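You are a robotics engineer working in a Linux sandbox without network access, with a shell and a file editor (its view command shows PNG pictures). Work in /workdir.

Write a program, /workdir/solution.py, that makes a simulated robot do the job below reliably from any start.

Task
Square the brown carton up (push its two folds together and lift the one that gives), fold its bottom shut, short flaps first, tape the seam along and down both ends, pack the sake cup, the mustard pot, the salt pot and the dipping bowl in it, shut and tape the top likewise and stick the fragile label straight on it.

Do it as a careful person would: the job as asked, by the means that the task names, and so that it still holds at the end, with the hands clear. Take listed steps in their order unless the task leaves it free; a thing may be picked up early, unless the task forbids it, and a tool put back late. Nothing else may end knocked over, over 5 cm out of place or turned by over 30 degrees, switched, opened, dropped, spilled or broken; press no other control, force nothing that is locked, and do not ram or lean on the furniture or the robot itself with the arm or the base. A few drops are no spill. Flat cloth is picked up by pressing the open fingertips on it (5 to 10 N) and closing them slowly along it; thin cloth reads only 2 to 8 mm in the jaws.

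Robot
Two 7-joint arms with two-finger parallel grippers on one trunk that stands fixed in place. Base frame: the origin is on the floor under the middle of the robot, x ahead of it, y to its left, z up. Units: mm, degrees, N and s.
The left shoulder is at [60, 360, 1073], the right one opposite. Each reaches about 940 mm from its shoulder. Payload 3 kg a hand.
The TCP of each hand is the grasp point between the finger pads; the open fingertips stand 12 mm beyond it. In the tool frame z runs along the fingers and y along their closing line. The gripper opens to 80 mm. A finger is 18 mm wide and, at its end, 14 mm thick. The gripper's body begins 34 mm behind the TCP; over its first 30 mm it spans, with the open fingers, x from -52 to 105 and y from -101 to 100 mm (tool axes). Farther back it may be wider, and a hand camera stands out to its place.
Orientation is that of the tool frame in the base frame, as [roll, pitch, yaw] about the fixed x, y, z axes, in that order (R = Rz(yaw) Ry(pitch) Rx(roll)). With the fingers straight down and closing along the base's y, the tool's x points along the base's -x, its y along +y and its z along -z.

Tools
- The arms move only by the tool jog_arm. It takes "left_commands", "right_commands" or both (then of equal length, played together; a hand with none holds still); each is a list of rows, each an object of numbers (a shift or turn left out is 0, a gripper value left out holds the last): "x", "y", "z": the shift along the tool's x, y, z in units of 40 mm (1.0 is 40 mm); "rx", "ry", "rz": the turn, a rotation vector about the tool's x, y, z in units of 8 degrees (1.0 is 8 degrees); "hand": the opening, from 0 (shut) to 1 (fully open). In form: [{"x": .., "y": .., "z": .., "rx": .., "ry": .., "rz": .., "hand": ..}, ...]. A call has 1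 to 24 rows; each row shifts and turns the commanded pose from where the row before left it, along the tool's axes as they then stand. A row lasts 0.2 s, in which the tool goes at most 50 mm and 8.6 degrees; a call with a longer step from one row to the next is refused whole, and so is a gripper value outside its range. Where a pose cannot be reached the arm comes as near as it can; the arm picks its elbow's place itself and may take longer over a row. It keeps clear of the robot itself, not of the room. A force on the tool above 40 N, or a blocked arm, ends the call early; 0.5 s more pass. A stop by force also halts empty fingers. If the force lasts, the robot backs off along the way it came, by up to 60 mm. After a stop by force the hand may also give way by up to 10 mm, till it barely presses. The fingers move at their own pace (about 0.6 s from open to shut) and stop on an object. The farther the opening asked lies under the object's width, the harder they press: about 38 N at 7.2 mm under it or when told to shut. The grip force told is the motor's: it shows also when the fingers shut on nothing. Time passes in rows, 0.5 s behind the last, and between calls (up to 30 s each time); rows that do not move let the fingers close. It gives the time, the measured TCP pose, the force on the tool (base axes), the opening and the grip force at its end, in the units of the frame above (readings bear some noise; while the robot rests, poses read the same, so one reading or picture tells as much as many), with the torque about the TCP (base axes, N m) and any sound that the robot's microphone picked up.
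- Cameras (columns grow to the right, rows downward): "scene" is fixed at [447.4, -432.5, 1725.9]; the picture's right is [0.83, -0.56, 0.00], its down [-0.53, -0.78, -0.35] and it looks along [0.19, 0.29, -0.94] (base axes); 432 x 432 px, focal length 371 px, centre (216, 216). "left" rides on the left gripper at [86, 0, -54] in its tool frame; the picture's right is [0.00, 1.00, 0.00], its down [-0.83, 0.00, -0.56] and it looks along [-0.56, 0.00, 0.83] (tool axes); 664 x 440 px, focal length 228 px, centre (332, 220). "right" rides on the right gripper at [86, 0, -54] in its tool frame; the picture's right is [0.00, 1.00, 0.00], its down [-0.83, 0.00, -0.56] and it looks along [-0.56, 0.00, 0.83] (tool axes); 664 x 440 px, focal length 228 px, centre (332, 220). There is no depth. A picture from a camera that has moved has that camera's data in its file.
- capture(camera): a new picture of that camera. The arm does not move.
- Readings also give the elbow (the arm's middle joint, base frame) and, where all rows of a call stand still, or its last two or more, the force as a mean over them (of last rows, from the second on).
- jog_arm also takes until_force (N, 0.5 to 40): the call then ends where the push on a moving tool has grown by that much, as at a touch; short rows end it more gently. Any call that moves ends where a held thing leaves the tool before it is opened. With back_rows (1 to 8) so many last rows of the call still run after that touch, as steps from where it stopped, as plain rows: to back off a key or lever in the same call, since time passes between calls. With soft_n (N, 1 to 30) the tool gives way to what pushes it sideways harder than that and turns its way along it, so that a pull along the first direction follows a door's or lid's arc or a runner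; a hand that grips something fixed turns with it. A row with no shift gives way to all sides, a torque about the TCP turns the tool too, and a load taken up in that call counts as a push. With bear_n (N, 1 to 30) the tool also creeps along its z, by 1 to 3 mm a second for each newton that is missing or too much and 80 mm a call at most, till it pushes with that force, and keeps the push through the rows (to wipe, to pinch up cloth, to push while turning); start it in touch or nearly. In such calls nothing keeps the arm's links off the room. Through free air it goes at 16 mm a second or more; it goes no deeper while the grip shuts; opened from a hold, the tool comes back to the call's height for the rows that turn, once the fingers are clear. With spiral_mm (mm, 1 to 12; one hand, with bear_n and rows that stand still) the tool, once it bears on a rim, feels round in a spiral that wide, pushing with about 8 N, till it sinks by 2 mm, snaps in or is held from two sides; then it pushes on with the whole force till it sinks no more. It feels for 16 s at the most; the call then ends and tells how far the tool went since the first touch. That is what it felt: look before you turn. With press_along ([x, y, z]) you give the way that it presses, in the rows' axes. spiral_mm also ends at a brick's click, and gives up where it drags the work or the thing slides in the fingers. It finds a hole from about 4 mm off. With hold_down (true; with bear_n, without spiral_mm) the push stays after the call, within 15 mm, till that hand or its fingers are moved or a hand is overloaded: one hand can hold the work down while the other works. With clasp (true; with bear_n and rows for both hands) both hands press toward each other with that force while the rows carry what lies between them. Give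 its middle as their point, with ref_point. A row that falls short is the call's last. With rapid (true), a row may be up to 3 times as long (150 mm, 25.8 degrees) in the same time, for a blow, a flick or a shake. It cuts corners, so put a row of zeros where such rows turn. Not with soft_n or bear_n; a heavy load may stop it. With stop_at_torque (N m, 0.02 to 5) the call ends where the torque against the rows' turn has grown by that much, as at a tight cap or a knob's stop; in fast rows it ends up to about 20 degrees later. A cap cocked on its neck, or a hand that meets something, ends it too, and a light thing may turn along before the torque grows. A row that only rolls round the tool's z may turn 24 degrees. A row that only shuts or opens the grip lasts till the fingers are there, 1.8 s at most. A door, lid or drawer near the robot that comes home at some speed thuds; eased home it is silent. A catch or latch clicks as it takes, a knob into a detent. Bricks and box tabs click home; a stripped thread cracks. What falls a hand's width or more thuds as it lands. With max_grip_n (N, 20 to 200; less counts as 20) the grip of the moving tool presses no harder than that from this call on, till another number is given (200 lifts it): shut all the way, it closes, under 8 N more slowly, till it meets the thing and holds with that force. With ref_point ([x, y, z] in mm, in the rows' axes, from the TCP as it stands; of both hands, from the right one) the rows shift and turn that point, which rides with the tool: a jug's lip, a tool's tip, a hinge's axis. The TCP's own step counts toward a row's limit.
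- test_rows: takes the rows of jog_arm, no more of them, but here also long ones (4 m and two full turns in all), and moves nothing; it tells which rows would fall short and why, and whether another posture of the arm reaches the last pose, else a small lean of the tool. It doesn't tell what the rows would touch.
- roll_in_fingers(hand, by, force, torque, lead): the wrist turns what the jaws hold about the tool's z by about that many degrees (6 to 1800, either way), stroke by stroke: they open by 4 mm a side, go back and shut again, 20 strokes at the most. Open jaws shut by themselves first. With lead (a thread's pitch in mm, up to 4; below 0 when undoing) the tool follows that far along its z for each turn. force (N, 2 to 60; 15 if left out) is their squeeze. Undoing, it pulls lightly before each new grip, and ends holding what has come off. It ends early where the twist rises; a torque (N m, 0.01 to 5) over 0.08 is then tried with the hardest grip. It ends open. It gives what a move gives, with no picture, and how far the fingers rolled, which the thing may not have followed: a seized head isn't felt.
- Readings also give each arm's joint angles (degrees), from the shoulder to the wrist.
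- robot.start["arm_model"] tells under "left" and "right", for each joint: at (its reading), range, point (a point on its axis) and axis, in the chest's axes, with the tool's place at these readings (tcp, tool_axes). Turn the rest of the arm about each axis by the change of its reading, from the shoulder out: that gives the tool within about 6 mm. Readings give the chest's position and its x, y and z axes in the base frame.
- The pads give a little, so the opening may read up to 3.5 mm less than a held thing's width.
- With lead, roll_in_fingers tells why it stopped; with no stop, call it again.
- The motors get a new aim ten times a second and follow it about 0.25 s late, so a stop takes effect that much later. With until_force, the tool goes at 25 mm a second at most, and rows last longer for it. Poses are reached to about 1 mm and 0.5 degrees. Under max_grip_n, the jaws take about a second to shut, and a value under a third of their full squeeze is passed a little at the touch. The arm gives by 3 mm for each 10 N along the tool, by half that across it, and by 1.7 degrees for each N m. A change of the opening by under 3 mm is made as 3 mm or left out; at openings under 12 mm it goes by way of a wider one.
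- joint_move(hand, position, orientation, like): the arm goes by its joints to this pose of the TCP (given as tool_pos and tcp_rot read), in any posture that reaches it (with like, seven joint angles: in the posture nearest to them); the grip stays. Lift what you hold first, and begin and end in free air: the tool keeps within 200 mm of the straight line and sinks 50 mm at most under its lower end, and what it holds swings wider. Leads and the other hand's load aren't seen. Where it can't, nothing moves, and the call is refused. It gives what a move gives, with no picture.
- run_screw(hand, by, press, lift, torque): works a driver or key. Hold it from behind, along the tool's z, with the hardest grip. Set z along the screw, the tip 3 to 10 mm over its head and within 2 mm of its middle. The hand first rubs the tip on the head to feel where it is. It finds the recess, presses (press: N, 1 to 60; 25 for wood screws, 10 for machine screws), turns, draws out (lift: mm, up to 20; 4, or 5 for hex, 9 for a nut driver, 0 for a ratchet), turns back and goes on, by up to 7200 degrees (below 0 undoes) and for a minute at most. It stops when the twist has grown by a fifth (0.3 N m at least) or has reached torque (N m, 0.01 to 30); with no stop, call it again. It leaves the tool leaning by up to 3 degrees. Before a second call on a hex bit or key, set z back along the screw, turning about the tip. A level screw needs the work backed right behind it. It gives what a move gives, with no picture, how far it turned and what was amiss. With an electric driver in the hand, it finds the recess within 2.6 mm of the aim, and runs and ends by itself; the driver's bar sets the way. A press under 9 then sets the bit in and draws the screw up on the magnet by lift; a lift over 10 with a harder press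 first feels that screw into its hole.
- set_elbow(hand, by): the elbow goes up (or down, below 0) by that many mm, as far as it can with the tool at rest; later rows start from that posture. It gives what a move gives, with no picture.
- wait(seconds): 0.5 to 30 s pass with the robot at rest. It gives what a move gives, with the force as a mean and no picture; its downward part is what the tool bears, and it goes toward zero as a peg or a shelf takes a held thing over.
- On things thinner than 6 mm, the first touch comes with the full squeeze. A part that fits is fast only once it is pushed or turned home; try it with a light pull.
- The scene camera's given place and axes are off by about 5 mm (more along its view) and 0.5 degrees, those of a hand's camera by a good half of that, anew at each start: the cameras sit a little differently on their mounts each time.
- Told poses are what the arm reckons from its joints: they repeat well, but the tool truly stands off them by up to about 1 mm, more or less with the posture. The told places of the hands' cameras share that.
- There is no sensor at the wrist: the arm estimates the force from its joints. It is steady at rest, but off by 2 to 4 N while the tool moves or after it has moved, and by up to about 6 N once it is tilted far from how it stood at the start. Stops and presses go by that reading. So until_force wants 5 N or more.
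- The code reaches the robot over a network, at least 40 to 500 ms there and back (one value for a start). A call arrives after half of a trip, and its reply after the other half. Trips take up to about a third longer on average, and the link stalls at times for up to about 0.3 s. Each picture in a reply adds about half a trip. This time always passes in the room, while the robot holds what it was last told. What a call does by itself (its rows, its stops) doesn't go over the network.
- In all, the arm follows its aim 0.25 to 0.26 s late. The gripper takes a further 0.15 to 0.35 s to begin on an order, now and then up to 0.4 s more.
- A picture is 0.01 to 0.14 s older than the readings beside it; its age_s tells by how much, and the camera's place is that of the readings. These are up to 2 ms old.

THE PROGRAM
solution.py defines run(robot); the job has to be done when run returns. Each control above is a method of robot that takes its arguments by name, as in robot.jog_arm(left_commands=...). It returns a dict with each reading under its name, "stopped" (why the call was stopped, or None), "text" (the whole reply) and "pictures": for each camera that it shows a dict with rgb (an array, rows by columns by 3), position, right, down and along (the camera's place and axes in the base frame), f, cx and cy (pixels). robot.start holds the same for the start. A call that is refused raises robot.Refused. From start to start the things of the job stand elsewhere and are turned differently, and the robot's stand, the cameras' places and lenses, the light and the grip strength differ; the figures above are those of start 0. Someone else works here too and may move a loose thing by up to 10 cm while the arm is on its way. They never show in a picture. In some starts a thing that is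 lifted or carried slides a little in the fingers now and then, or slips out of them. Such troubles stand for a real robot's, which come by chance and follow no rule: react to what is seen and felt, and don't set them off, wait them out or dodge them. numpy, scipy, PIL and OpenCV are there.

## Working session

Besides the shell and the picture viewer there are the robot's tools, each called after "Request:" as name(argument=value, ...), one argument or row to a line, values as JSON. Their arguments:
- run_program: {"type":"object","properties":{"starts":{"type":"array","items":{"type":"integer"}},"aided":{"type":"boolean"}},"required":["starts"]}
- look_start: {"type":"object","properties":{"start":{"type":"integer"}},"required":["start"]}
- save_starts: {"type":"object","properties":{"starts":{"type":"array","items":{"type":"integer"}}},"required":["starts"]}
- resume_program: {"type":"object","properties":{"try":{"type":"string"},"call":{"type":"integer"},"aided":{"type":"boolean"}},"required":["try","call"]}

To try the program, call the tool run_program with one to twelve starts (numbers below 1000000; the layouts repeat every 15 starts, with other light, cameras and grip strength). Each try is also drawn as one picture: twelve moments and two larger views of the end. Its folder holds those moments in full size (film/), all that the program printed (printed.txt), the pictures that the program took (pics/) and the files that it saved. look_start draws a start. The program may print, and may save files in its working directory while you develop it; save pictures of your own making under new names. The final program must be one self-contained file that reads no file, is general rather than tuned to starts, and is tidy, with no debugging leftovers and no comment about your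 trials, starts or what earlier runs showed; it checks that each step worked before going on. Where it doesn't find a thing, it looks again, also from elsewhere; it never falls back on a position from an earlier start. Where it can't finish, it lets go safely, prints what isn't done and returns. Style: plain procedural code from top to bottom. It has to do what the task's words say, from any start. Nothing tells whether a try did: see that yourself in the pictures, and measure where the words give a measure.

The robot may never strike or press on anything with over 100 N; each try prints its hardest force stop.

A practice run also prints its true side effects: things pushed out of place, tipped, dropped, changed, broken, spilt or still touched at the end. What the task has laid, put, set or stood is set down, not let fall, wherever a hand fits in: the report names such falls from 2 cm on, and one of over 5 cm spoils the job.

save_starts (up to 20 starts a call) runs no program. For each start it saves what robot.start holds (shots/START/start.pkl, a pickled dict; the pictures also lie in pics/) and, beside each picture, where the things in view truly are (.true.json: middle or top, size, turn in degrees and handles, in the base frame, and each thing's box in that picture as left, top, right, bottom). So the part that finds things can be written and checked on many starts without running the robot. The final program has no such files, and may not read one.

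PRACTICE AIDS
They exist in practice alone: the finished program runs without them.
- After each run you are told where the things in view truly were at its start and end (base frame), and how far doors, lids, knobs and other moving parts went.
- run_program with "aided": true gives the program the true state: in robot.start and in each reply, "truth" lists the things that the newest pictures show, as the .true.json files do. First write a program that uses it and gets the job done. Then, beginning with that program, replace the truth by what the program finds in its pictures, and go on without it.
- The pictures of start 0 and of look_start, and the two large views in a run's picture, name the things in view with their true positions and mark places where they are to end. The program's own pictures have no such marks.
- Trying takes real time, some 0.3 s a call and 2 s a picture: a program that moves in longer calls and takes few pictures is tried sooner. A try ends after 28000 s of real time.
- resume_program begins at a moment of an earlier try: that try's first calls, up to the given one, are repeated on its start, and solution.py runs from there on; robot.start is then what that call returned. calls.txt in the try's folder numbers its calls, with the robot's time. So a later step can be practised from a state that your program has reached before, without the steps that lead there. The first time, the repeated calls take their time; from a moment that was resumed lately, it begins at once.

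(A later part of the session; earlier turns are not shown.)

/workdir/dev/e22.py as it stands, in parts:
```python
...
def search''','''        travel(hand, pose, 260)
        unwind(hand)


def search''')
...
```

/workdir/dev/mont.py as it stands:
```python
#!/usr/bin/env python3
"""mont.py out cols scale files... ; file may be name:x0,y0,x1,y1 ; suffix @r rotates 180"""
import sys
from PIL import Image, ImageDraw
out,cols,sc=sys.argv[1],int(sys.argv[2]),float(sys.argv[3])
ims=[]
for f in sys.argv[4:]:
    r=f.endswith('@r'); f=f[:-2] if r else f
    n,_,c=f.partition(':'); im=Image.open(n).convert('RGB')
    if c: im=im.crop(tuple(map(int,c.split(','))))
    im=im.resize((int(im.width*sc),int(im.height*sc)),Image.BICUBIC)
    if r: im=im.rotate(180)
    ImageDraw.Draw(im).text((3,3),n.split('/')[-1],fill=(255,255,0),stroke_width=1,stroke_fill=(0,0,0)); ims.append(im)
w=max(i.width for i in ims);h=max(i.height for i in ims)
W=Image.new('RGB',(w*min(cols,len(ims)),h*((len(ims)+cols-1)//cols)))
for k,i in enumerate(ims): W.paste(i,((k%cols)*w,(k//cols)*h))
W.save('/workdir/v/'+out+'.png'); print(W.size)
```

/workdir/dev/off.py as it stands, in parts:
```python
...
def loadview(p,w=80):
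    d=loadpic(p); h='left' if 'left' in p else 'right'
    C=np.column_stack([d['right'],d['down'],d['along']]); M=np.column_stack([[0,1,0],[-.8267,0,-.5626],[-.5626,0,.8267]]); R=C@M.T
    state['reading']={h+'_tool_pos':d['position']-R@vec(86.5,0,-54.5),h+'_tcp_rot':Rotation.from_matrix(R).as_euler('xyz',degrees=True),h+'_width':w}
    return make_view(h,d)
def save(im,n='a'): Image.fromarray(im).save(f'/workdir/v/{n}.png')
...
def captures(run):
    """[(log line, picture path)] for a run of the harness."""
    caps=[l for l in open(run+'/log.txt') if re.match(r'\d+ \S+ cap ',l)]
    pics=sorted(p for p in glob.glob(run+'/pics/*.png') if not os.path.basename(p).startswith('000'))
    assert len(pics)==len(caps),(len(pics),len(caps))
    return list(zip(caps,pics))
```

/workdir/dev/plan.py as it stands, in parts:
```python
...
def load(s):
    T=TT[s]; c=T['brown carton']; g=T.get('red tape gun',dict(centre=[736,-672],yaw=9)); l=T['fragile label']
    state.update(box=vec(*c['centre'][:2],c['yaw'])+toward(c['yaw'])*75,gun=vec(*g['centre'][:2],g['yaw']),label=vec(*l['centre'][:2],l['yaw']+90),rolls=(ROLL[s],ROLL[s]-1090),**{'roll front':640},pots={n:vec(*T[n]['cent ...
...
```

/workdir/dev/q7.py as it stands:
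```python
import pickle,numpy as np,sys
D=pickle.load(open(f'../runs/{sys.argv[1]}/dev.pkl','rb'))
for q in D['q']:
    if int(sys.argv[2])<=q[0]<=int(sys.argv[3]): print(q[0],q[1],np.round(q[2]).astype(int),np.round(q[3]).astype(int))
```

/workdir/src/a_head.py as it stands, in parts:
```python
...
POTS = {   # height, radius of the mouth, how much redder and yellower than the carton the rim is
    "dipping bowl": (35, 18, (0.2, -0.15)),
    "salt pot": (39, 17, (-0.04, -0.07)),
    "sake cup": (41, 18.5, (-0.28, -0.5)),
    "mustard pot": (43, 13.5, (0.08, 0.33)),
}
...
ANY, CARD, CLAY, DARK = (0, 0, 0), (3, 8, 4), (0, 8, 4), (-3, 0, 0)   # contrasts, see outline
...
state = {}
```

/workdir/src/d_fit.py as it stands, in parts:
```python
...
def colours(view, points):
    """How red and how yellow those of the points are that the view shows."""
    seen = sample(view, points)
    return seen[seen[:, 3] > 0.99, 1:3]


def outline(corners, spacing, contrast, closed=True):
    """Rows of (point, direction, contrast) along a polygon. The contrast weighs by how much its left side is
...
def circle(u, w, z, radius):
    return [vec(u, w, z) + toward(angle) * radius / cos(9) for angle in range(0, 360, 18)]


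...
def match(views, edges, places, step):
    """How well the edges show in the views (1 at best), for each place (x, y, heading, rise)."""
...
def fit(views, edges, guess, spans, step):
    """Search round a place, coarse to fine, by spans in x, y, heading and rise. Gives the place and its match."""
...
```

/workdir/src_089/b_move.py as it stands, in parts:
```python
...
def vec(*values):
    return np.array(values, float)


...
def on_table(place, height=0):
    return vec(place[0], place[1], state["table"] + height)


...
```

```bash
cd /workdir/dev; sed -n '/^== pack_pots/,$p' ../runs/090_start110/log.txt | sed 's/ C\[[^ ]*//; s/ [a-z][a-z]=-\?[0-9]*//g; s/the force on the tool.*line/F/' | cut -c1-220 | head -16; grep -n "bowl" ../runs/090_start110/log.txt | head -12 | sed 's/ C\[[^ ]*//; s/ [a-z][a-z]=-\?[0-9]*//g' | cut -c1-150; echo; sed -n '/^== pack_pots/,$p' ../runs/090_start111/log.txt | grep "set_in\|push_to\|find_box\|pack_pots" | sed 's/ [a-z][a-z]=-\?[0-9]*//g' | cut -c1-190 | head -32; python mont.py a 2 1 $(ls ../runs/090_start110/pics/*right.png | tail -1) $(ls ../runs/090_start111/pics/*right.png | tail -1)
```

```text
== pack_pots 176
177 stand_aside:3 R[0,2,-2]w80 
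178 hover:3 L[3,0,3]w80 
179 pick_pot:4 cap left
   find_pot ['dipping bowl'] -> [615.8 307.2   0. ]
180 grip_pot:3 L[2,-1,4]w70 
181 grip_pot:4 L[2,-1,4]w54  bowl[616,307,757]t1
   away_from_edge ['dipping bowl', 'left'] -> [ 69.3 -40.    0. ]
182 grip_pot:8 L[3,0,2]w54  bowl[676,251,817]t1
   pick_pot ['dipping bowl'] -> True
183 put_pot:1 L[1,0,2]w54  bowl[718,54,816]
184 put_pot:2 L[1,-1,3]w54  SLID dipping bowl [ 2.1 -0.1  1.3] stop bowl[736,60,765]t23 salt[784,77,759]
185 put_pot:3 L[2,-1,2]w54 stopped in row 8 (left hand): F bowl[737,60,763]t29 salt[786,77,759]
186 leave_pot:1 L[2,-1,1]w70  bowl[738,59,762]t29
187 leave_pot:2 L[2,0,1]w70 
188 stand_aside:3 L[2,-2,0]w80 
3:1 survey:9 L[1,0,1]w80 R[1,2,-1]w80  bowl[614,308,757] labe[894,219,815]/-106 feed[919,212,777]/-106 must[709,166,761] gun[771,-445,769]/19 cup[624,
19:   find_pot ['dipping bowl'] -> [616.2 307.    0. ]
244:   find_pot ['dipping bowl'] -> [615.8 307.2   0. ]
246:181 grip_pot:4 L[2,-1,4]w54  bowl[616,307,757]t1
247:   away_from_edge ['dipping bowl', 'left'] -> [ 69.3 -40.    0. ]
248:182 grip_pot:8 L[3,0,2]w54  bowl[676,251,817]t1
249:   pick_pot ['dipping bowl'] -> True
250:183 put_pot:1 L[1,0,2]w54  bowl[718,54,816]
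251:184 put_pot:2 L[1,-1,3]w54  SLID dipping bowl [ 2.1 -0.1  1.3] stop bowl[736,60,765]t23 salt[784,77,759]
252:185 put_pot:3 L[2,-1,2]w54 stopped in row 8 (left hand): the force on the tool changed by as much as was asked; the commanded pose now lies on the
253:186 leave_pot:1 L[2,-1,1]w70  bowl[738,59,762]t29
260:   find_pot ['dipping bowl'] -> [727.8  56.    0. ]

== pack_pots 210
229 set_in:8 R[-1,2,-1]w53  bowl[673,-107,968]t23
230 set_in:8 R[-1,1,-1]w53  bowl[662,-285,957]t17
231 set_in:9 R[1,1,-1]w53  bowl[643,-283,813]t17
232 set_in:10 R[1,2,6]w53  bowl[638,-282,770]t17
233 set_in:12 R[1,1,-1]w64  bowl[638,-283,764]t11
234 set_in:13 R[1,1,-2]w64 
235 push_to_end:2 R[0,-1,-1]w64 
236 push_to_end:3 R[0,-1,-1]w0 
237 push_to_end:4 R[0,2,-1]w0  bowl[637,-303,765]
238 push_to_end:5 R[0,2,-2]w56  bowl[636,-331,765]
239 push_to_end:6 R[0,0,-2]w46 
240 pack_pots:8 R[0,1,-2]w46 
   find_box [] -> (([ 680.4, -260.9,  -94.8]), (0.5758863794921547)) true [ 680.5 -260.   -95. ]
251 set_in:8 R[0,1,-2]w55  C[604,-257,792]/85/90 must[707,-123,973]t42
252 set_in:8 R[-1,0,0]w55  C[604,-257,792]/85/90 must[668,-234,961]t17
253 set_in:9 R[0,1,0]w55  C[604,-257,792]/85/90 must[650,-232,817]t17
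254 set_in:10 R[0,-1,4]w55  C[604,-254,792]/85/90 bowl[637,-328,765]t1 must[646,-232,774]t17
255 set_in:12 R[1,1,0]w65  C[604,-254,792]/85/90 bowl[636,-327,765] must[646,-230,768]t12
256 set_in:13 R[1,0,-2]w65  C[604,-254,792]/85/90
257 push_to_end:2 R[1,2,-2]w65  C[604,-254,792]/85/90
258 push_to_end:3 R[1,1,-2]w0  C[604,-254,792]/85/90
259 push_to_end:4 R[0,-2,8]w0  C[606,-248,792]/85/90 bowl[636,-322,765] must[651,-205,770]t5
260 push_to_end:5 R[1,0,-1]w56  C[606,-248,792]/85/90 must[654,-184,769]
261 push_to_end:6 R[1,0,-2]w46  C[605,-249,792]/85/90 bowl[636,-323,765] must[654,-185,769]
262 pack_pots:8 R[1,1,-2]w46  C[605,-249,792]/85/90
   find_box [] -> (([ 681.2, -253.6,  -95.3]), (0.5904544183932442)) true [ 682.  -253.5  -95. ]
272 set_in:8 R[0,1,-2]w54  C[605,-249,792]/85/90 salt[707,-122,972]t39
273 set_in:8 R[-1,1,0]w54  C[605,-249,792]/85/90 salt[704,-256,953]
274 set_in:9 R[-1,0,0]w54  C[605,-249,792]/85/90 salt[724,-257,810]
275 set_in:10 R[-1,2,0]w54  C[614,-256,792]/88/90 bowl[650,-328,765] must[659,-189,769] salt[707,-256,764]
276 set_in:12 R[-1,1,0]w65  C[615,-256,792]/88/90 must[659,-188,769] salt[707,-255,763]
(1328, 440)
```

View /workdir/v/a.png

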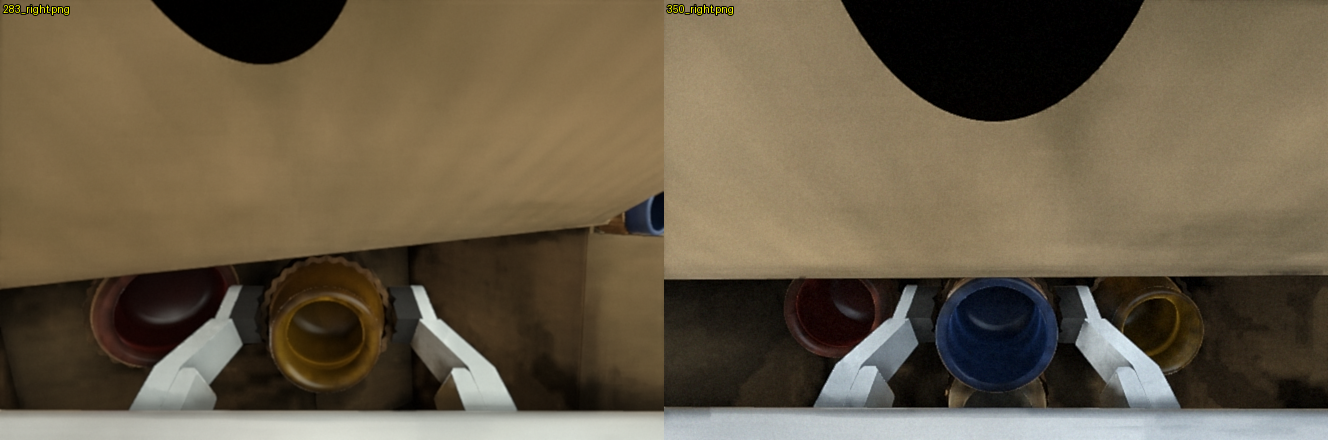

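```bash
cd /workdir/dev; grep -n "find_pot\|find_flat\|find_gun\|find_label" ../runs/090_start110/log.txt | head -8 | cut -c1-120; sed -n 3p ../runs/090_start110/log.txt | cut -c1-300; cat > ft.py <<'EOF'
import pickle,glob,sys,collections,numpy as np
S=collections.defaultdict(list)
for run in sorted(glob.glob('/workdir/runs/'+sys.argv[1]+'*')):
    D=pickle.load(open(run+'/dev.pkl','rb'))
    for n,f,line,g,sc in D.get('fits',[]):
        if g!='find_fallen_pot' and f!='find_fallen_pot': S[f,line,g].append((round(sc,2),run.split('start')[1],n))
for k,v in sorted(S.items()): v.sort(); print(k,len(v),'med',v[len(v)//2][0],' '.join(f'{a}@{b}:{c}' for a,b,c in v[:5]))
EOF
python ft.py 090
```

```text
16:   find_flat [] -> [ 683.8 -164.7  -97.     1.5]
17:   find_gun [] -> [ 772.2 -445.5   18.9]
18:   find_label [] -> [895.8 219.  -16.5]
19:   find_pot ['dipping bowl'] -> [616.2 307.    0. ]
20:   find_pot ['salt pot'] -> [779.2  74.8   0. ]
21:   find_pot ['sake cup'] -> [625.2 100.    0. ]
22:   find_pot ['mustard pot'] -> [709.2 165.2   0. ]
28:   find_pot ['salt pot'] -> [710.  173.2   0. ]
1 survey:9 L[1,0,1]w80 R[1,2,-1]w80  C[692,-90,742]/-97/0 lw=2 bowl[614,308,757] labe[894,219,815]/-106 feed[919,212,777]/-106 must[709,166,761] gun[771,-445,769]/19 cup[624,100,760] salt[779,75,759]
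('find_flat', 404, 'w') 41 med 0.7 0.63@110:19 0.64@118:13 0.65@113:40 0.66@120:42 0.66@120:44
('find_flat', 405, 'w') 41 med 0.73 0.65@110:19 0.69@113:40 0.7@113:26 0.7@113:32 0.7@113:34
('find_gun', 417, 'w') 63 med 0.81 0.21@115:155 0.22@115:166 0.22@121:165 0.24@113:442 0.27@115:155
('find_gun', 420, 'w') 63 med 0.82 0.21@113:442 0.22@121:165 0.27@115:155 0.27@115:270 0.3@115:166
('find_label', 427, 'w') 30 med 0.77 0.65@119:480 0.67@116:399 0.67@119:492 0.69@114:401 0.7@112:502
('find_pot', 446, 'w') 217 med 0.86 0.27@113:267 0.3@113:240 0.3@113:276 0.3@113:276 0.31@113:240
('find_roll_front', 500, 'w') 12 med 0.6 0.49@110:13 0.51@118:13 0.57@111:13 0.57@116:13 0.6@112:13
('find_rolls', 492, 'survey') 12 med 0.88 0.81@117:13 0.84@118:13 0.86@111:13 0.87@112:13 0.87@121:13
('fit_faces', 538, '<genexpr>') 1518 med 0.6 0.41@120:120 0.45@120:113 0.45@120:120 0.45@120:130 0.46@110:57
('fit_faces', 538, 'find_box') 138 med 0.63 0.51@120:120 0.52@118:263 0.52@120:113 0.53@111:281 0.53@119:313
('pack_pots', 1567, 'run') 28 med 0.96 0.94@116:304 0.95@112:305 0.95@113:358 0.95@116:304 0.96@112:305
('stand_up', 1086, 'run') 12 med 0.54 0.49@110:44 0.51@121:76 0.52@113:64 0.52@118:41 0.52@120:74
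```

```bash
cd /workdir/dev; sed -n 23,50p ../runs/090_start110/log.txt | sed 's/ C\[[^ ]*//; s/ [a-z][a-z]=-\?[0-9]*//g' | cut -c1-150; python - <<'EOF'
from off import *
run='/workdir/runs/090_start110'
state.update(pickle.load(open(run+'/at_make_room.pkl','rb')))
l,p=[(l,p) for l,p in captures(run) if 'pick_pot' in l][0]
v=loadview(p); print(l[:30],p,state['card'])
for name,at in (('salt pot',(779,75)),('salt pot',(710,173)),('mustard pot',(709,166))):
    height,mouth,_=POTS[name]
    pl,sc=fit([v],outline(circle(0,0,height,mouth),99,DARK),at,(6,6),2)
    g=colours(v,vec(*circle(0,0,height,mouth+2.5))+on_table(pl))-state['card'][v['hand']]
    print(name,pl,sc,len(g),np.median(g,0))
im=v['rgb'].copy(); im[v['clear']==0]//=2
save(cv2.resize(im,None,fx=1.5,fy=1.5))
EOF
```

```text
   find_roll_front [] -> 641.25
== make_room 13
14 stand_aside:3 R[1,2,-2]w80 
15 hover:3 L[1,-1,2]w80 
16 pick_pot:4 cap left
   find_pot ['salt pot'] -> [710.  173.2   0. ]
   pick_pot ['salt pot'] -> False
17 stand_aside:3 L[2,-1,2]w80 
18 look_from:1 R[2,2,-1]w80 
19 look_from:2 cap right
   find_flat [] -> [ 682.8 -165.2  -96.9    0. ]
== square_up 19
20 square_up:5 R[-1,2,-1]w50 
21 square_up:5 L[1,0,1]w50 
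22 square_up:6 L[1,0,1]w50 R[0,0,-1]w50 
23 feel_table:2 L[1,0,2]w50 stopped in row 9 (left hand): the force on the tool changed by as much as was asked; the commanded pose now lies on the ro
24 feel_table:4 L[1,0,1]w50 
   feel_table ['left'] -> 740.6
25 feel_table:2 R[0,2,-1]w50 stopped in row 11 (right hand): the force on the tool changed by as much as was asked; the commanded pose now lies on the
26 feel_table:4 R[-1,1,-2]w50 
   feel_table ['right'] -> 740.5
27 square_up:10 L[1,0,2]w50 R[0,2,-2]w50 
28 square_up:11 L[4,24,2]w50 R[-2,-21,0]w50 
   OFF left [ 4.3 12.8 -0.5]
   OFF right [ -1.1 -12.    0.2]
29 square_up:13 L[2,2,-1]w50 R[0,-1,-4]w50 
30 square_up:14 L[0,1,1]w50 R[0,-2,-1]w50 
31 square_up:14 L[0,1,0]w50 R[1,0,-2]w50 
16 pick_pot:4 cap left C[692,- /workdir/runs/090_start110/pics/020_left.png {'left': array([0.15, 0.3 ], dtype=float32), 'right': array([0.17, 0.34], dtype=float32)}
salt pot [777.75  75.75   0.     0.  ] 0.8831879303758218 20 [-0.03 -0.06]
salt pot [710.   173.25   0.     0.  ] 0.782401094298987 20 [0.01 0.03]
mustard pot [709.5 167.    0.    0. ] 0.9179876731830559 20 [0.07 0.5 ]
```

View /workdir/v/a.png

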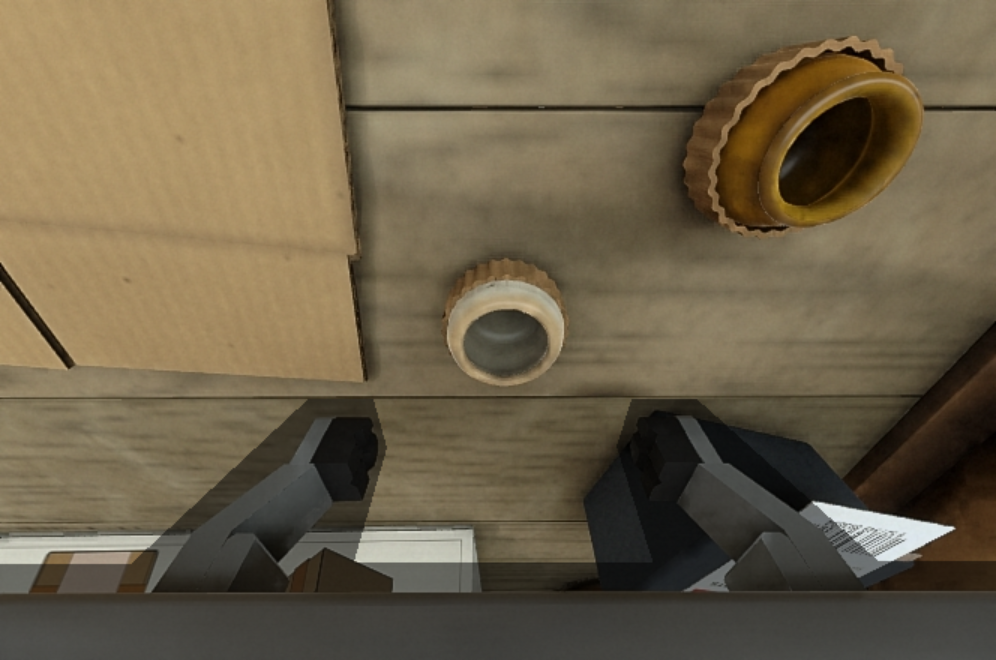

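```bash
cd /workdir/dev; for s in 113 115 121; do echo "--- $s"; f=../runs/090_start$s/log.txt; n=$(grep -n "left the tool" $f | tail -1 | cut -d: -f1); grep -n "left the tool" $f | cut -c1-60; sed -n "$((n-3)),\$p" $f | grep -v "look_from\|find_box\|unwind" | sed 's/ C\[[^ ]*//; s/ [a-z][a-z]=-\?[0-9]*//g; s/the force on the tool.*line/F/; s/; the commanded pose is now the measured one//; s/ \(leaf\|croc\|labe\|feed\|must\|bowl\|cup\|salt\)\[[^ ]*//g' | cut -c1-170 | head -36; tail -5 $f | head -2 | cut -c1-200; done
```

```text
--- 113
609:433 lay_strip:12 R[0,1,-1]w0 heard: thud stopped in row 
   OFF right [-5.2 -0.4  1.1]
432 end_strip:10 R[0,0,-5]w22  gun[520,-124,1039]/-20t90
   OFF right [-5.1 -1.5  1.3]
433 lay_strip:12 R[0,1,-1]w0 heard: thud stopped in row 24 (right hand): the held thing left the tool
434 recover_gun:2 R[0,1,-1]w56 
   find_gun [] -> None
   find_gun [] -> [ 951.6 -362.8  -37.5]
443 drag:8 R[0,1,-1]w40 
444 drag:8 R[0,-1,0]w40 right hand out of reach, approached as far as the arm can: row 11 (row 11: joint 7 at its end (1 is at the shoulder); short by 33. gun[958,-355,76
run:1797 tape_top:1686 tape_seam:1485 recover_gun:1321 drag:742 travel:721 go:718 move_one:218 move:1771 move:209
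445 run:14 cap left gun[957,-356,767]/-40t175
446 run:14 cap right gun[958,-355,768]/-40t174
447 run:14 cap scene gun[958,-355,767]/-40t175
444 drag:8 R[0,-1,0]w40 right hand out of reach, approached as far as the arm can: row 11 (row 11: joint 7 at its end (1 is at the shoulder); short by 33. C[652,-252,792]/160/90 bt=90 ft=90 lt=90 lw=8
run:1797 tape_top:1686 tape_seam:1485 recover_gun:1321 drag:742 travel:721 go:718 move_one:218 move:1771 move:209
--- 115
177:134 lay_strip:5 R[-1,1,0]w0 heard: thud stopped in row 1
192:147 right_gun:8 R[0,-1,-2]w0 stopped in row 16 (right ha
324:242 lay_strip:12 R[-1,-1,1]w0 heard: thud stopped in row
345:261 lay_strip:5 R[-2,-1,1]w0 stopped in row 16 (right ha
258 take_gun:17 R[0,0,-4]w22  gun[786,-514,978]/-24t2
259 take_gun:17 R[-1,0,-3]w22  gun[755,-601,979]/33
260 handle_pixels:1 cap right
261 lay_strip:5 R[-2,-1,1]w0 stopped in row 16 (right hand): the held thing left the tool gun[889,-370,808]/-93t150
262 recover_gun:2 R[-1,-1,1]w56  gun[987,-364,767]/-75t176
   find_gun [] -> None
   find_gun [] -> [ 985.9 -361.1  -72.9]
271 drag:8 R[-1,0,2]w40  gun[992,-360,767]/-76t175
272 drag:8 R[-2,0,2]w40 right hand out of reach, approached as far as the arm can: row 10 (row 10: joint 7 at its end (1 is at the shoulder); short by 26. gun[991,-360,76
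274 drag:8 R[-1,-1,1]w40 right hand out of reach, approached as far as the arm can: row 7 (row 7: joint 7 at its end (1 is at the shoulder); short by 23.0  gun[994,-359,7
run:1797 tape_bottom:1666 tape_seam:1485 recover_gun:1321 drag:742 travel:726 go:718 move_one:218 move:1771 move:209
275 run:14 cap left gun[993,-360,767]/-76t175
276 run:14 cap right gun[992,-360,767]/-76t176
277 run:14 cap scene
274 drag:8 R[-1,-1,1]w40 right hand out of reach, approached as far as the arm can: row 7 (row 7: joint 7 at its end (1 is at the shoulder); short by 23.0  C[313,-287,52]/143/86 gun[994,-359,768]/-76t
run:1797 tape_bottom:1666 tape_seam:1485 recover_gun:1321 drag:742 travel:726 go:718 move_one:218 move:1771 move:209
--- 121
208:156 lay_strip:12 R[0,2,1]w0 heard: thud stopped in row 2
   OFF right [-2.2  1.1 -0.7]
155 end_strip:10 R[1,2,0]w22  gun[514,-128,1110]/-22t89
   OFF right [-2.8  1.2 -0.8]
156 lay_strip:12 R[0,2,1]w0 heard: thud stopped in row 22 (right hand): the held thing left the tool
157 recover_gun:2 R[1,2,2]w56 
   find_gun [] -> None
   find_gun [] -> None
   find_gun [] -> [ 998.3 -178.4  111.1]
166 drag:8 R[-1,1,0]w40 
167 drag:8 R[1,0,2]w40 right hand out of reach, approached as far as the arm can: row 6 (row 6: the arm would meet the other arm; short by 8.0 mm and 7.0
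168 drag:8 R[1,0,2]w40 right hand out of reach, approached as far as the arm can: row 1 (row 1: the arm would meet the other arm; short by 8.0 mm and 7.0
169 drag:8 R[1,0,2]w40 right hand out of reach, approached as far as the arm can: row 1 (row 1: the arm would meet the other arm; short by 8.0 mm and 7.0
170 drag:8 R[1,0,2]w40 right hand out of reach, approached as far as the arm can: row 1 (row 1: the arm would meet the other arm; short by 8.0 mm and 7.0
171 drag:8 R[1,0,2]w40 right hand out of reach, approached as far as the arm can: row 1 (row 1: the arm would meet the other arm; short by 8.0 mm and 7.0
172 drag:8 R[1,0,2]w40 right hand out of reach, approached as far as the arm can: row 2 (row 2: the arm would meet the other arm; short by 8.0 mm and 7.0
173 drag:8 R[1,0,2]w40 right hand out of reach, approached as far as the arm can: row 1 (row 1: the arm would meet the other arm; short by 8.0 mm and 7.0
174 drag:8 R[1,0,2]w40 right hand out of reach, approached as far as the arm can: row 1 (row 1: the arm would meet the other arm; short by 8.0 mm and 7.0
175 drag:8 R[1,0,2]w40 right hand out of reach, approached as far as the arm can: row 1 (row 1: the arm would meet the other arm; short by 8.0 mm and 7.0
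176 drag:8 R[1,0,2]w40 right hand out of reach, approached as far as the arm can: row 1 (row 1: the arm would meet the other arm; short by 8.0 mm and 7.0
run:1797 tape_bottom:1666 tape_seam:1485 recover_gun:1321 drag:742 travel:726 go:718 move_one:218 move:1771 move:211 move:1771 move:211 move:1771 move:211 move:1771 move:
177 run:14 cap left
178 run:14 cap right
179 run:14 cap scene gun[1043,-347,767]/-75t176
176 drag:8 R[1,0,2]w40 right hand out of reach, approached as far as the arm can: row 1 (row 1: the arm would meet the other arm; short by 8.0 mm and 7.0 C[641,-256,866]/-20/90 lw=87
run:1797 tape_bottom:1666 tape_seam:1485 recover_gun:1321 drag:742 travel:726 go:718 move_one:218 move:1771 move:211 move:1771 move:211 move:1771 move:211 move:1771 move:211 move:1771 move:209
```

```bash
cd /workdir/dev; python mont.py a 3 1.2 $(for s in 113 115 121; do ls ../runs/090_start$s/pics/*scene.png | tail -1; done); cat ../src/b_move.py
```

```text
(1554, 518)
# ---------------------------------------------------------------- geometry

def vec(*values):
    return np.array(values, float)


def unit(v):
    return v / np.linalg.norm(v)


def cos(angle):
    return np.cos(np.radians(angle))


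def sin(angle):
    return np.sin(np.radians(angle))


def turn(axis, angle):
    return Rotation.from_rotvec(unit(axis) * np.radians(angle)).as_matrix()


def toward(heading):
    return vec(cos(heading), sin(heading), 0)


def heading_of(v):
    return np.degrees(np.arctan2(v[1], v[0]))


def on_table(place, height=0):
    return vec(place[0], place[1], state["table"] + height)


def local(place, u, w, z):
    """The point (u, w, z) of a thing that stands at place = (x, y, heading)."""
    return on_table(place, z) + toward(place[2]) * u + toward(place[2] + 90) * w


def axes(z, y):
    """Tool axes with the fingers along z and closing along y."""
    x = unit(np.cross(y, z))
    return np.column_stack([x, np.cross(unit(z), x), unit(z)])


def tilted(heading, tilt=0):
    """Tool axes with the camera toward heading and the fingers swung that way by tilt from straight down."""
    return axes(toward(heading) * sin(tilt) - Z * cos(tilt), toward(heading - 90))


def tips_at(point, R, opening=None, edge=0):
    """The pose that has the fingertips (or their edge, at that tool x) at point."""
    return point - R @ vec(edge, 0, 12), R, opening


def eye_at(point, R):
    return point - R @ vec(86, 0, -54), R, 80


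def shifted(pose, shift, opening=None):
    return pose[0] + shift, pose[1], pose[2] if opening is None else opening


# ---------------------------------------------------------------- motion

class Slip(RuntimeError):
    """What the named hand held has left its fingers."""


class OutOfReach(RuntimeError):
    """An arm fell short of its pose."""


def call(name, **arguments):
    reply = getattr(state["robot"], name)(**arguments)
    if "left_tool_pos" in reply:
        state["reading"] = reply
    state["heard"] += " ".join(line for line in reply["text"].splitlines() if "heard" in line)
    return reply


def require(condition, problem):
    if not condition:
        raise RuntimeError(problem)


def measured(hand):
    reading = state["reading"]
    R = Rotation.from_euler("xyz", reading[hand + "_tcp_rot"], degrees=True).as_matrix()
    return vec(*reading[hand + "_tool_pos"]), R, None


def aim(hand):
    return state["aim"][hand]


def width(hand):
    return state["reading"][hand + "_width"]


def force(hand):
    return vec(*state["reading"][hand + "_force"])


def shoulder(hand):
    start = state["robot"].start
    return vec(*start["arm_model"][hand]["point"][0]) + start["chest position"]


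def swing_and_heading(hand, R):
    """Split tool axes into a swing from straight down (a rotation vector) and the camera's heading."""
    across = np.cross(-Z, R[:, 2])
    swing = across * np.arccos(np.clip(-R[2, 2], -1, 1)) / max(np.linalg.norm(across), 1e-9)
    heading = heading_of(Rotation.from_rotvec(-swing).apply(R[:, 0]))
    return swing, (heading - LOWEST_HEADING[hand]) % 360 + LOWEST_HEADING[hand]


def between(hand, a, b, part):
    """The pose that part of the way from a to b, turning the way round that the wrist allows."""
    (swing_a, heading_a), (swing_b, heading_b) = swing_and_heading(hand, a[1]), swing_and_heading(hand, b[1])
    swing = Rotation.from_rotvec(swing_a + (swing_b - swing_a) * part).as_matrix()
    return a[0] + (b[0] - a[0]) * part, swing @ tilted(heading_a + (heading_b - heading_a) * part), b[2]


def rows_needed(hand, a, b, mm, deg):
    way = [between(hand, a, b, part)[1] for part in np.linspace(0, 1, 7)]
    angle = 6 * max(np.degrees(Rotation.from_matrix(p.T @ q).magnitude()) for p, q in zip(way, way[1:]))
    return max(1, int(np.ceil(max(np.linalg.norm(b[0] - a[0]) / mm, angle / deg))))


def row(a, b):
    step = [*a[1].T @ (b[0] - a[0]) / 40, *Rotation.from_matrix(a[1].T @ b[1]).as_rotvec(degrees=True) / 8]
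    command = dict(zip(("x", "y", "z", "rx", "ry", "rz"), map(float, step)))
    if b[2] is not None:
        command["hand"] = float(np.clip(b[2] / 80, 0, 1))
    return command


def move(left=None, right=None, mm=FREE_PACE, deg=7.5, slack=20, **options):
    """Take one or both hands through their poses in step, at mm and deg a row. True if a touch ended it.

    Rows are relative, so the robot's aim is reckoned along; readings taken in free air put the reckoning right.
    A few rows may fall short, by up to slack."""
    goals = {hand: way if isinstance(way, list) else [way]
             for hand, way in zip(HANDS, (left, right)) if way is not None}
    path = {hand: [aim(hand)] for hand in goals}
    for index in range(max(map(len, goals.values()))):
        legs = {hand: (path[hand][-1], way[min(index, len(way) - 1)]) for hand, way in goals.items()}
        count = max(rows_needed(hand, *leg, mm, deg) for hand, leg in legs.items())
        for hand, leg in legs.items():
            path[hand] += [between(hand, *leg, (k + 1) / count) for k in range(count)]
    for first in range(0, max(map(len, path.values())) - 1, 24):
        piece = {hand: way[first:first + 25] for hand, way in path.items()}
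        commands = {hand + "_commands": [row(a, b) for a, b in zip(way, way[1:])] for hand, way in piece.items()}
        reply = call("jog_arm", **commands, **options)
        stop, short = reply["stopped"], re.search(r"row (\d+): [^;]*; short by ([\d.]+) mm", reply["text"])
        state["aim"].update({hand: measured(hand) if stop or short else (*way[-1][:2], None) for hand, way in piece.items()})
        if stop and "left the tool" in stop:
            raise Slip(next(hand for hand in piece if hand + " hand" in stop))
        if stop:
            require("until_force" in options and ("as was asked" in stop or "its limit" in stop), stop)
            return True
        if short:   # the call ended at that row
            if float(short[2]) >= slack:
                raise OutOfReach(short[0])
            rest = {hand: way[first + int(short[1]) + 1:] for hand, way in path.items()}
            return any(rest.values()) and move(**rest, mm=mm, deg=deg, slack=slack - 3, **options)
    if mm == FREE_PACE:
        state["aim"].update({hand: measured(hand) for hand in goals})
    return False


def move_one(hand, way, **options):
    return move(**{hand: way}, **options)


def unwind(hand):
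    """Rows let the elbow and the wrist drift till joints come to their ends. With the hand in free air, undo that."""
    reading, heading = state["reading"], heading_of(aim(hand)[0] - shoulder(hand))
    angles = reading[hand + "_joint angles"]
    if abs(angles[2]) > 30 or abs(angles[4]) > 90:
        with suppress(state["robot"].Refused):
            call("joint_move", hand=hand, position=reading[hand + "_tool_pos"], orientation=reading[hand + "_tcp_rot"],
                 like=[float(-heading if hand == "left" else heading), 0, 0, angles[3], 0, 60, angles[6]])
            state["aim"][hand] = measured(hand)


def shut(hand, newtons):
    """Shut the fingers and tell how thick the thing between them is."""
    move_one(hand, shifted(aim(hand), 0, 0), mm=1, max_grip_n=newtons)
    return width(hand)


def let_go(hand, opening):
    move_one(hand, shifted(aim(hand), 0, opening), mm=1)
```

View /workdir/v/a.png

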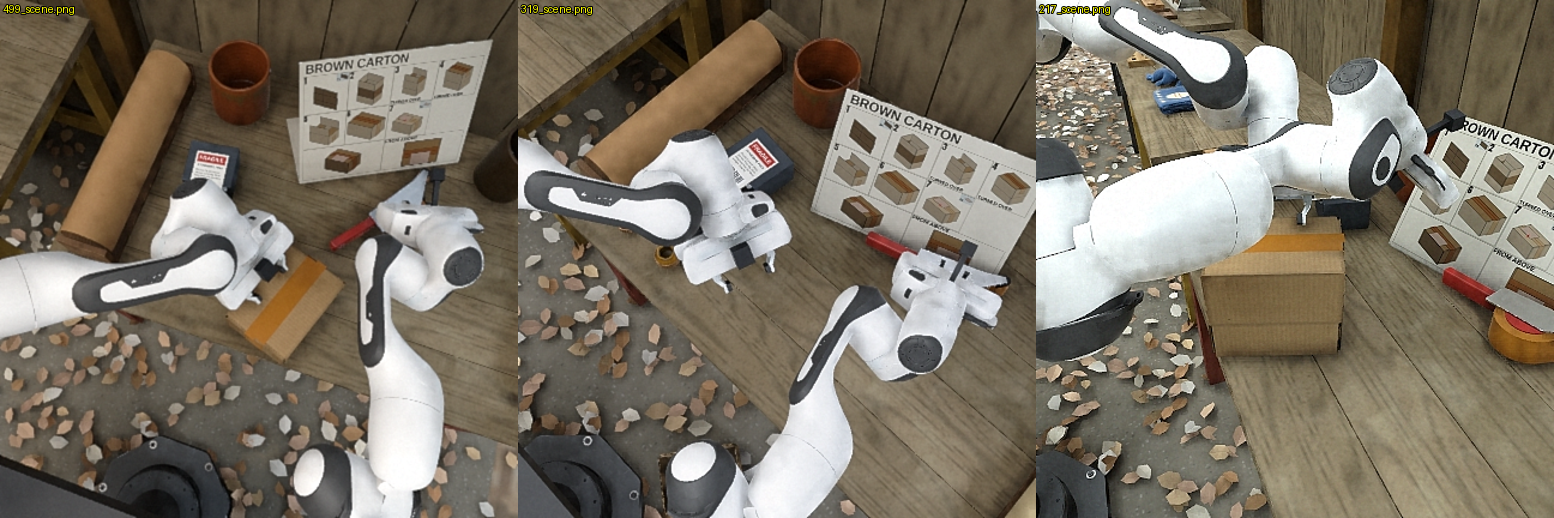

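```bash
cd /workdir/dev; cat > gd.py <<'EOF'
import glob,re,sys
for run in sorted(glob.glob('/workdir/runs/0[789]*')):
    try: L=open(run+'/log.txt').read().split('\n')
    except: continue
    if any(l.startswith('picked') for l in L[:3]): continue
    for i,l in enumerate(L):
        if 'left the tool' in l and re.match(r'\d+ (take_gun|lay_|begin_|end_|feel_wall|right_gun|drag_gun|topple)',l):
            rest='\n'.join(L[i:i+25]); g=re.findall(r'gun(\[[^ \n]*)',rest.split('grip_handle')[0].split('drag:')[0]); f=re.search(r'find_gun \[\] -> (\[.*\])',rest)
            print(run[14:],l.split()[0],l.split()[1],re.search(r'row \d+',l)[0],'true',g[-1:] ,'found',f and f[1],open(run+'/printed.txt').read().strip()[-60:][:6])
EOF
python gd.py; grep -c "take_gun:17" ../runs/0[89]*/log.txt | awk -F: '{s+=$2} END {print s}'; sed -n '/^27[0-4] /p' ../runs/090_start115/log.txt | cut -c1-260
```

```text
080_start57 108 take_gun:17 row 7 true ['[773,-447,769]/0'] found [ 773.  -447.5   -0.2] Runtim
085_start47 346 take_gun:17 row 10 true ['[748,-518,786]/21t90'] found None  Runti
085_start59 127 take_gun:17 row 14 true ['[876,-612,769]/-5'] found [ 877.7 -612.    -4.5] OK to 
088_start65 98 lay_strip:5 row 3 true [] found [ 789.1 -451.6   17.7] OK to 
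090_start113 433 lay_strip:12 row 24 true [] found [ 951.6 -362.8  -37.5] oint 7
090_start115 134 lay_strip:5 row 14 true [] found [ 870.5 -262.8   75.9] oint 7
090_start115 147 right_gun:8 row 16 true [] found [ 723.4 -467.9 -113.2] oint 7
090_start115 242 lay_strip:12 row 5 true ['[789,-496,769]/-37'] found [ 789.2 -496.5  -36.6] oint 7
090_start115 261 lay_strip:5 row 16 true ['[989,-362,767]/-76t176'] found [ 985.9 -361.1  -72.9] oint 7
090_start121 156 lay_strip:12 row 22 true [] found [ 998.3 -178.4  111.1] ('row 
97
270 look_from:2 cap right C[313,-287,52]/143/86
271 drag:8 R[-1,0,2]w40  C[313,-287,52]/143/86 leaf[1095,-239,873]/-72 gun[992,-360,767]/-76t175
272 drag:8 R[-2,0,2]w40 right hand out of reach, approached as far as the arm can: row 10 (row 10: joint 7 at its end (1 is at the shoulder); short by 26. C[313,-287,52]/143/86 leaf[1096,-239,873]/-72 gun[991,-360,767]/-76t176
273 unwind:6 L[-1,-2,-2]w70 R[-2,-1,2]w40  C[313,-287,52]/143/86 gun[993,-360,767]/-76t174
274 drag:8 R[-1,-1,1]w40 right hand out of reach, approached as far as the arm can: row 7 (row 7: joint 7 at its end (1 is at the shoulder); short by 23.0  C[313,-287,52]/143/86 gun[994,-359,768]/-76t174
```

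```bash
cd /workdir/dev; sed -n '/^13[0-9] /,/^262 /p' ../runs/090_start115/log.txt | grep -v "look_from\|unwind\|feel_wall\|OFF" | sed 's/ [a-z][a-z]=-\?[0-9]*//g; s/the force on the tool.*line/F/; s/; the commanded pose is now the measured one//; s/ \(leaf\|croc\|labe\|feed\|must\|bowl\|cup\|salt\)\[[^ ]*//g' | cut -c1-170 | awk '{print}' | head -120
```

```text
130 grip_handle:2 R[-1,0,1]w22  C[643,-255,866]/-20/90 gun[756,-598,769]/33
131 handle_pixels:1 cap right C[643,-255,866]/-20/90
132 take_gun:17 R[-1,0,-4]w22  C[643,-255,866]/-20/90 gun[756,-601,920]/33
133 handle_pixels:1 cap right C[643,-255,866]/-20/90
134 lay_strip:5 R[-1,1,0]w0 heard: thud stopped in row 14 (right hand): the held thing left the tool C[647,-252,866]/-17/90
135 recover_gun:2 R[-1,1,0]w56  C[647,-252,866]/-17/90
   find_gun [] -> None
   find_gun [] -> [ 870.5 -262.8   75.9]
144 grip_handle:1 R[0,0,1]w56  C[648,-252,866]/-17/90 gun[872,-261,767]/77t176
145 grip_handle:2 R[0,1,0]w56  C[647,-252,866]/-17/90
146 grip_handle:2 R[1,1,0]w22  C[647,-252,866]/-17/90 gun[871,-261,767]/76t176
147 right_gun:8 R[0,-1,-2]w0 stopped in row 16 (right hand): the held thing left the tool C[647,-252,866]/-17/90
148 right_gun:9 R[0,-1,-2]w56  C[647,-252,866]/-17/90
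   right_gun [] -> None
   find_gun [] -> None
   find_gun [] -> None
   find_gun [] -> [ 723.4 -467.9 -113.2]
156 drag:8 R[0,0,0]w40  C[648,-252,867]/-17/90
157 drag:9 R[0,0,0]w40  C[648,-252,867]/-17/90
158 drag:11 R[0,0,-2]w40  C[648,-252,866]/-17/90
   find_gun [] -> None
   find_gun [] -> [ 798.2 -307.1   65.2]
167 grip_handle:1 R[0,1,0]w56  C[647,-252,866]/-17/90 gun[793,-306,767]/63t175
168 grip_handle:2 R[-1,0,-1]w56  C[647,-252,866]/-17/90 gun[793,-305,767]/63t175
169 grip_handle:2 R[-1,0,-1]w22  C[647,-252,866]/-17/90 gun[797,-308,767]/65t176
170 right_gun:8 R[1,-1,-5]w22  C[647,-252,866]/-17/90 gun[784,-346,961]/64t138
171 right_gun:8 R[-1,0,-3]w22  C[645,-253,866]/-18/90 gun[877,-482,942]/25t80
172 right_gun:8 R[-2,0,6]w22  C[645,-252,866]/-18/90 gun[751,-502,879]/-2t58
173 right_gun:8 R[0,-1,0]w22  C[645,-253,866]/-18/90 gun[698,-500,773]/0t2
174 right_gun:9 R[0,-1,0]w56  C[645,-253,866]/-18/90 gun[696,-502,769]/1
   right_gun [] -> None
   find_gun [] -> [ 696.8 -503.1    0.8]
   find_gun [] -> [ 696.9 -502.2    1. ]
184 grip_handle:1 R[1,0,1]w56  C[645,-253,866]/-18/90
185 grip_handle:2 R[0,0,1]w56  C[645,-253,866]/-18/90
186 grip_handle:2 R[2,-1,2]w22  C[645,-253,866]/-18/90
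187 handle_pixels:1 cap right C[645,-253,866]/-18/90
188 take_gun:17 R[-1,1,-4]w22  C[645,-253,866]/-18/90 gun[709,-522,978]/8
189 take_gun:17 R[-1,0,-3]w22  C[645,-253,866]/-18/90 gun[756,-601,979]/33
190 handle_pixels:1 cap right C[645,-253,866]/-18/90 gun[756,-600,979]/33
191 lay_strip:5 R[-2,-1,-5]w22  C[645,-253,866]/-18/90 gun[786,-427,1091]/-35t80
192 lay_strip:5 R[-2,-1,-3]w22  C[645,-253,866]/-18/90 gun[795,-386,1097]/-20t90
193 begin_strip:3 R[-2,-2,-3]w22  C[645,-253,866]/-18/90 gun[833,-240,1022]/-18t90
202 begin_strip:10 R[1,-2,-2]w22 heard: rip C[645,-252,866]/-18/90 gun[815,-233,1068]/-19t90
203 begin_strip:11 R[3,-3,-1]w22 heard: rip C[632,-248,866]/-18/90 gun[767,-217,1080]/-20t90
204 begin_strip:15 R[2,-3,0]w22  C[632,-248,866]/-18/90
205 begin_strip:15 R[3,-3,0]w22  C[632,-248,866]/-18/90 gun[767,-216,1079]/-20t90
206 begin_strip:15 R[2,-3,-2]w22  C[628,-247,866]/-18/90 gun[766,-217,1076]/-20t90
207 begin_strip:15 R[2,-3,-2]w22  C[627,-247,866]/-18/90 gun[766,-216,1075]/-20t90
208 begin_strip:15 R[2,-3,-1]w22  C[626,-247,866]/-18/90 gun[766,-216,1074]/-20t90
209 begin_strip:15 R[1,-3,2]w22  C[626,-247,866]/-18/90
210 begin_strip:15 R[1,-3,3]w22  C[626,-247,866]/-18/90
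211 begin_strip:15 R[1,-3,4]w22  C[626,-247,866]/-18/90
212 begin_strip:15 R[2,-3,4]w22  C[626,-247,866]/-18/90 gun[767,-216,1073]/-20t90
213 begin_strip:16 R[0,-2,-3]w22 heard: rip C[530,-219,866]/-22/90 gun[680,-185,1069]/-20t90
   begin_strip [] -> (np.int64(110), 177.5)
214 hold_beside_seam:2 L[0,-2,-3]w21  C[528,-219,866]/-22/90
215 hold_beside_seam:3 L[0,-3,-1]w70  C[528,-219,866]/-22/90 gun[680,-186,1068]/-20t90
216 hold_beside_seam:4 L[-1,-3,-1]w70  C[528,-219,866]/-22/90
217 end_strip:3 R[-1,-1,-2]w22 heard: snap, thud C[313,-287,52]/143/86 gun[486,-115,1039]/-20t90
218 end_strip:5 L[-2,-3,-2]w70 R[-1,-1,-3]w22  C[313,-287,52]/143/86 gun[434,-97,994]/-20t90
238 end_strip:8 R[-1,-1,-3]w22  C[313,-287,52]/143/86 gun[456,-105,955]/-20t90
239 end_strip:9 R[-2,-2,-3]w22  C[313,-287,52]/143/86 gun[523,-129,1013]/-20t90
240 end_strip:10 R[-1,-1,-3]w22  C[313,-287,52]/143/86 gun[516,-127,1111]/-20t90
241 lay_strip:12 R[-2,0,-3]w22  C[313,-287,52]/143/86 gun[749,-505,1082]/-22t48
242 lay_strip:12 R[-1,-1,1]w0 heard: thud stopped in row 5 (right hand): the held thing left the tool C[313,-287,52]/143/86 gun[789,-496,769]/-37
243 recover_gun:2 R[-1,-1,1]w56  C[313,-287,52]/143/86
   find_gun [] -> [ 789.2 -496.5  -36.6]
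   find_gun [] -> [ 789.2 -497.   -36.7]
254 grip_handle:1 R[0,1,1]w56  C[313,-287,52]/143/86
255 grip_handle:2 R[0,0,0]w56  C[313,-287,52]/143/86
256 grip_handle:2 R[-2,1,2]w22  C[313,-287,52]/143/86 gun[788,-497,769]/-37
257 handle_pixels:1 cap right C[313,-287,52]/143/86
258 take_gun:17 R[0,0,-4]w22  C[313,-287,52]/143/86 gun[786,-514,978]/-24t2
259 take_gun:17 R[-1,0,-3]w22  C[313,-287,52]/143/86 gun[755,-601,979]/33
260 handle_pixels:1 cap right C[313,-287,52]/143/86
261 lay_strip:5 R[-2,-1,1]w0 stopped in row 16 (right hand): the held thing left the tool C[313,-287,52]/143/86 gun[889,-370,808]/-93t150
262 recover_gun:2 R[-1,-1,1]w56  C[313,-287,52]/143/86 gun[987,-364,767]/-75t176
```

```bash
cd /workdir/dev; cat build; cat x_gun.py | head -30; grep -n "^43[0-4] \|^42[89] " ../runs/090_start113/calls.txt | cut -c1-200; sed -n 428,436p ../runs/090_start113/calls.txt | cut -c1-160; python q7.py 090_start113 428 434
```

```text
#!/usr/bin/env python3
"""build [from=RUN:stage[:first]] [last=stage] [only=a,b] [add=file]"""
import sys,glob,base64,pickle,py_compile
o=dict(a.split('=') for a in sys.argv[1:]); s=''.join(open(f).read() for f in sorted(glob.glob('/workdir/src/[a-y]_*.py')))
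saved=first=None
if 'from' in o:
    r,st,*f=o['from'].split(':'); first=f[0] if f else st; saved=[]
    for p in sorted(p for x in r.split(',') for p in glob.glob(f'/workdir/runs/{x}'+('' if '_' in x else '*')+f'/at_{st}.pkl')):
        b=open(p,'rb').read(); saved.append(base64.b64encode(b).decode()); print('resume',p.split('/')[-2],'call',pickle.loads(b)['n'])
if 'add' in o: s+=open('/workdir/dev/'+o['add']).read()
watch=[w for w in open('/workdir/dev/watch').read().split() if f'def {w}(' in s]
s+=f"\nSAVED={saved!r}\nFIRST={first!r}\nLAST={o.get('last')!r}\nONLY={o['only'].split(',') if 'only' in o else None!r}\nWATCH={watch!r}\n"+open('/workdir/dev/harness.py').read()
open('/workdir/solution.py','w').write(s); py_compile.compile('/workdir/solution.py',doraise=True); print('built',s.count('\n'))

def regun():
    state['aim']={h:measured(h) for h in HANDS}
    recover_gun()
STEPS=[regun,tape_top,stick_label,return_gun]
428:428 1129.3 s jog_arm
429:429 1130.2 s jog_arm
430:430 1133.7 s jog_arm
431:431 1138.8 s jog_arm
432:432 1142.8 s jog_arm
433:433 1148.8 s jog_arm
434:434 1150.3 s jog_arm
428 1129.3 s jog_arm
429 1130.2 s jog_arm
430 1133.7 s jog_arm
431 1138.8 s jog_arm
432 1142.8 s jog_arm
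433 1148.8 s jog_arm
434 1150.3 s jog_arm
435 1155.8 s jog_arm
436 1158.1 s jog_arm
428 feel_wall [ 11  67  36  60  12  54 -92] [ 10   5  18 166 154  77 -74]
429 feel_wall [ 11  67  36  60  12  54 -92] [ 10   5  18 166 155  76 -73]
430 end_strip [ 11  68  36  60  12  54 -92] [ 12  15  14 163 152  82 -78]
431 end_strip [ 11  68  36  60  12  54 -92] [  8  -2  12 155 134  58 -21]
432 end_strip [ 11  67  36  60  12  54 -92] [ 10 -17  10 152 115  49  22]
433 lay_strip [ 11  67  36  60  12  54 -92] [-10  23 -13  98  54  68 -12]
434 recover_gun [ 11  67  36  60  12  54 -92] [-10  23 -13  98  54  68 -12]
```

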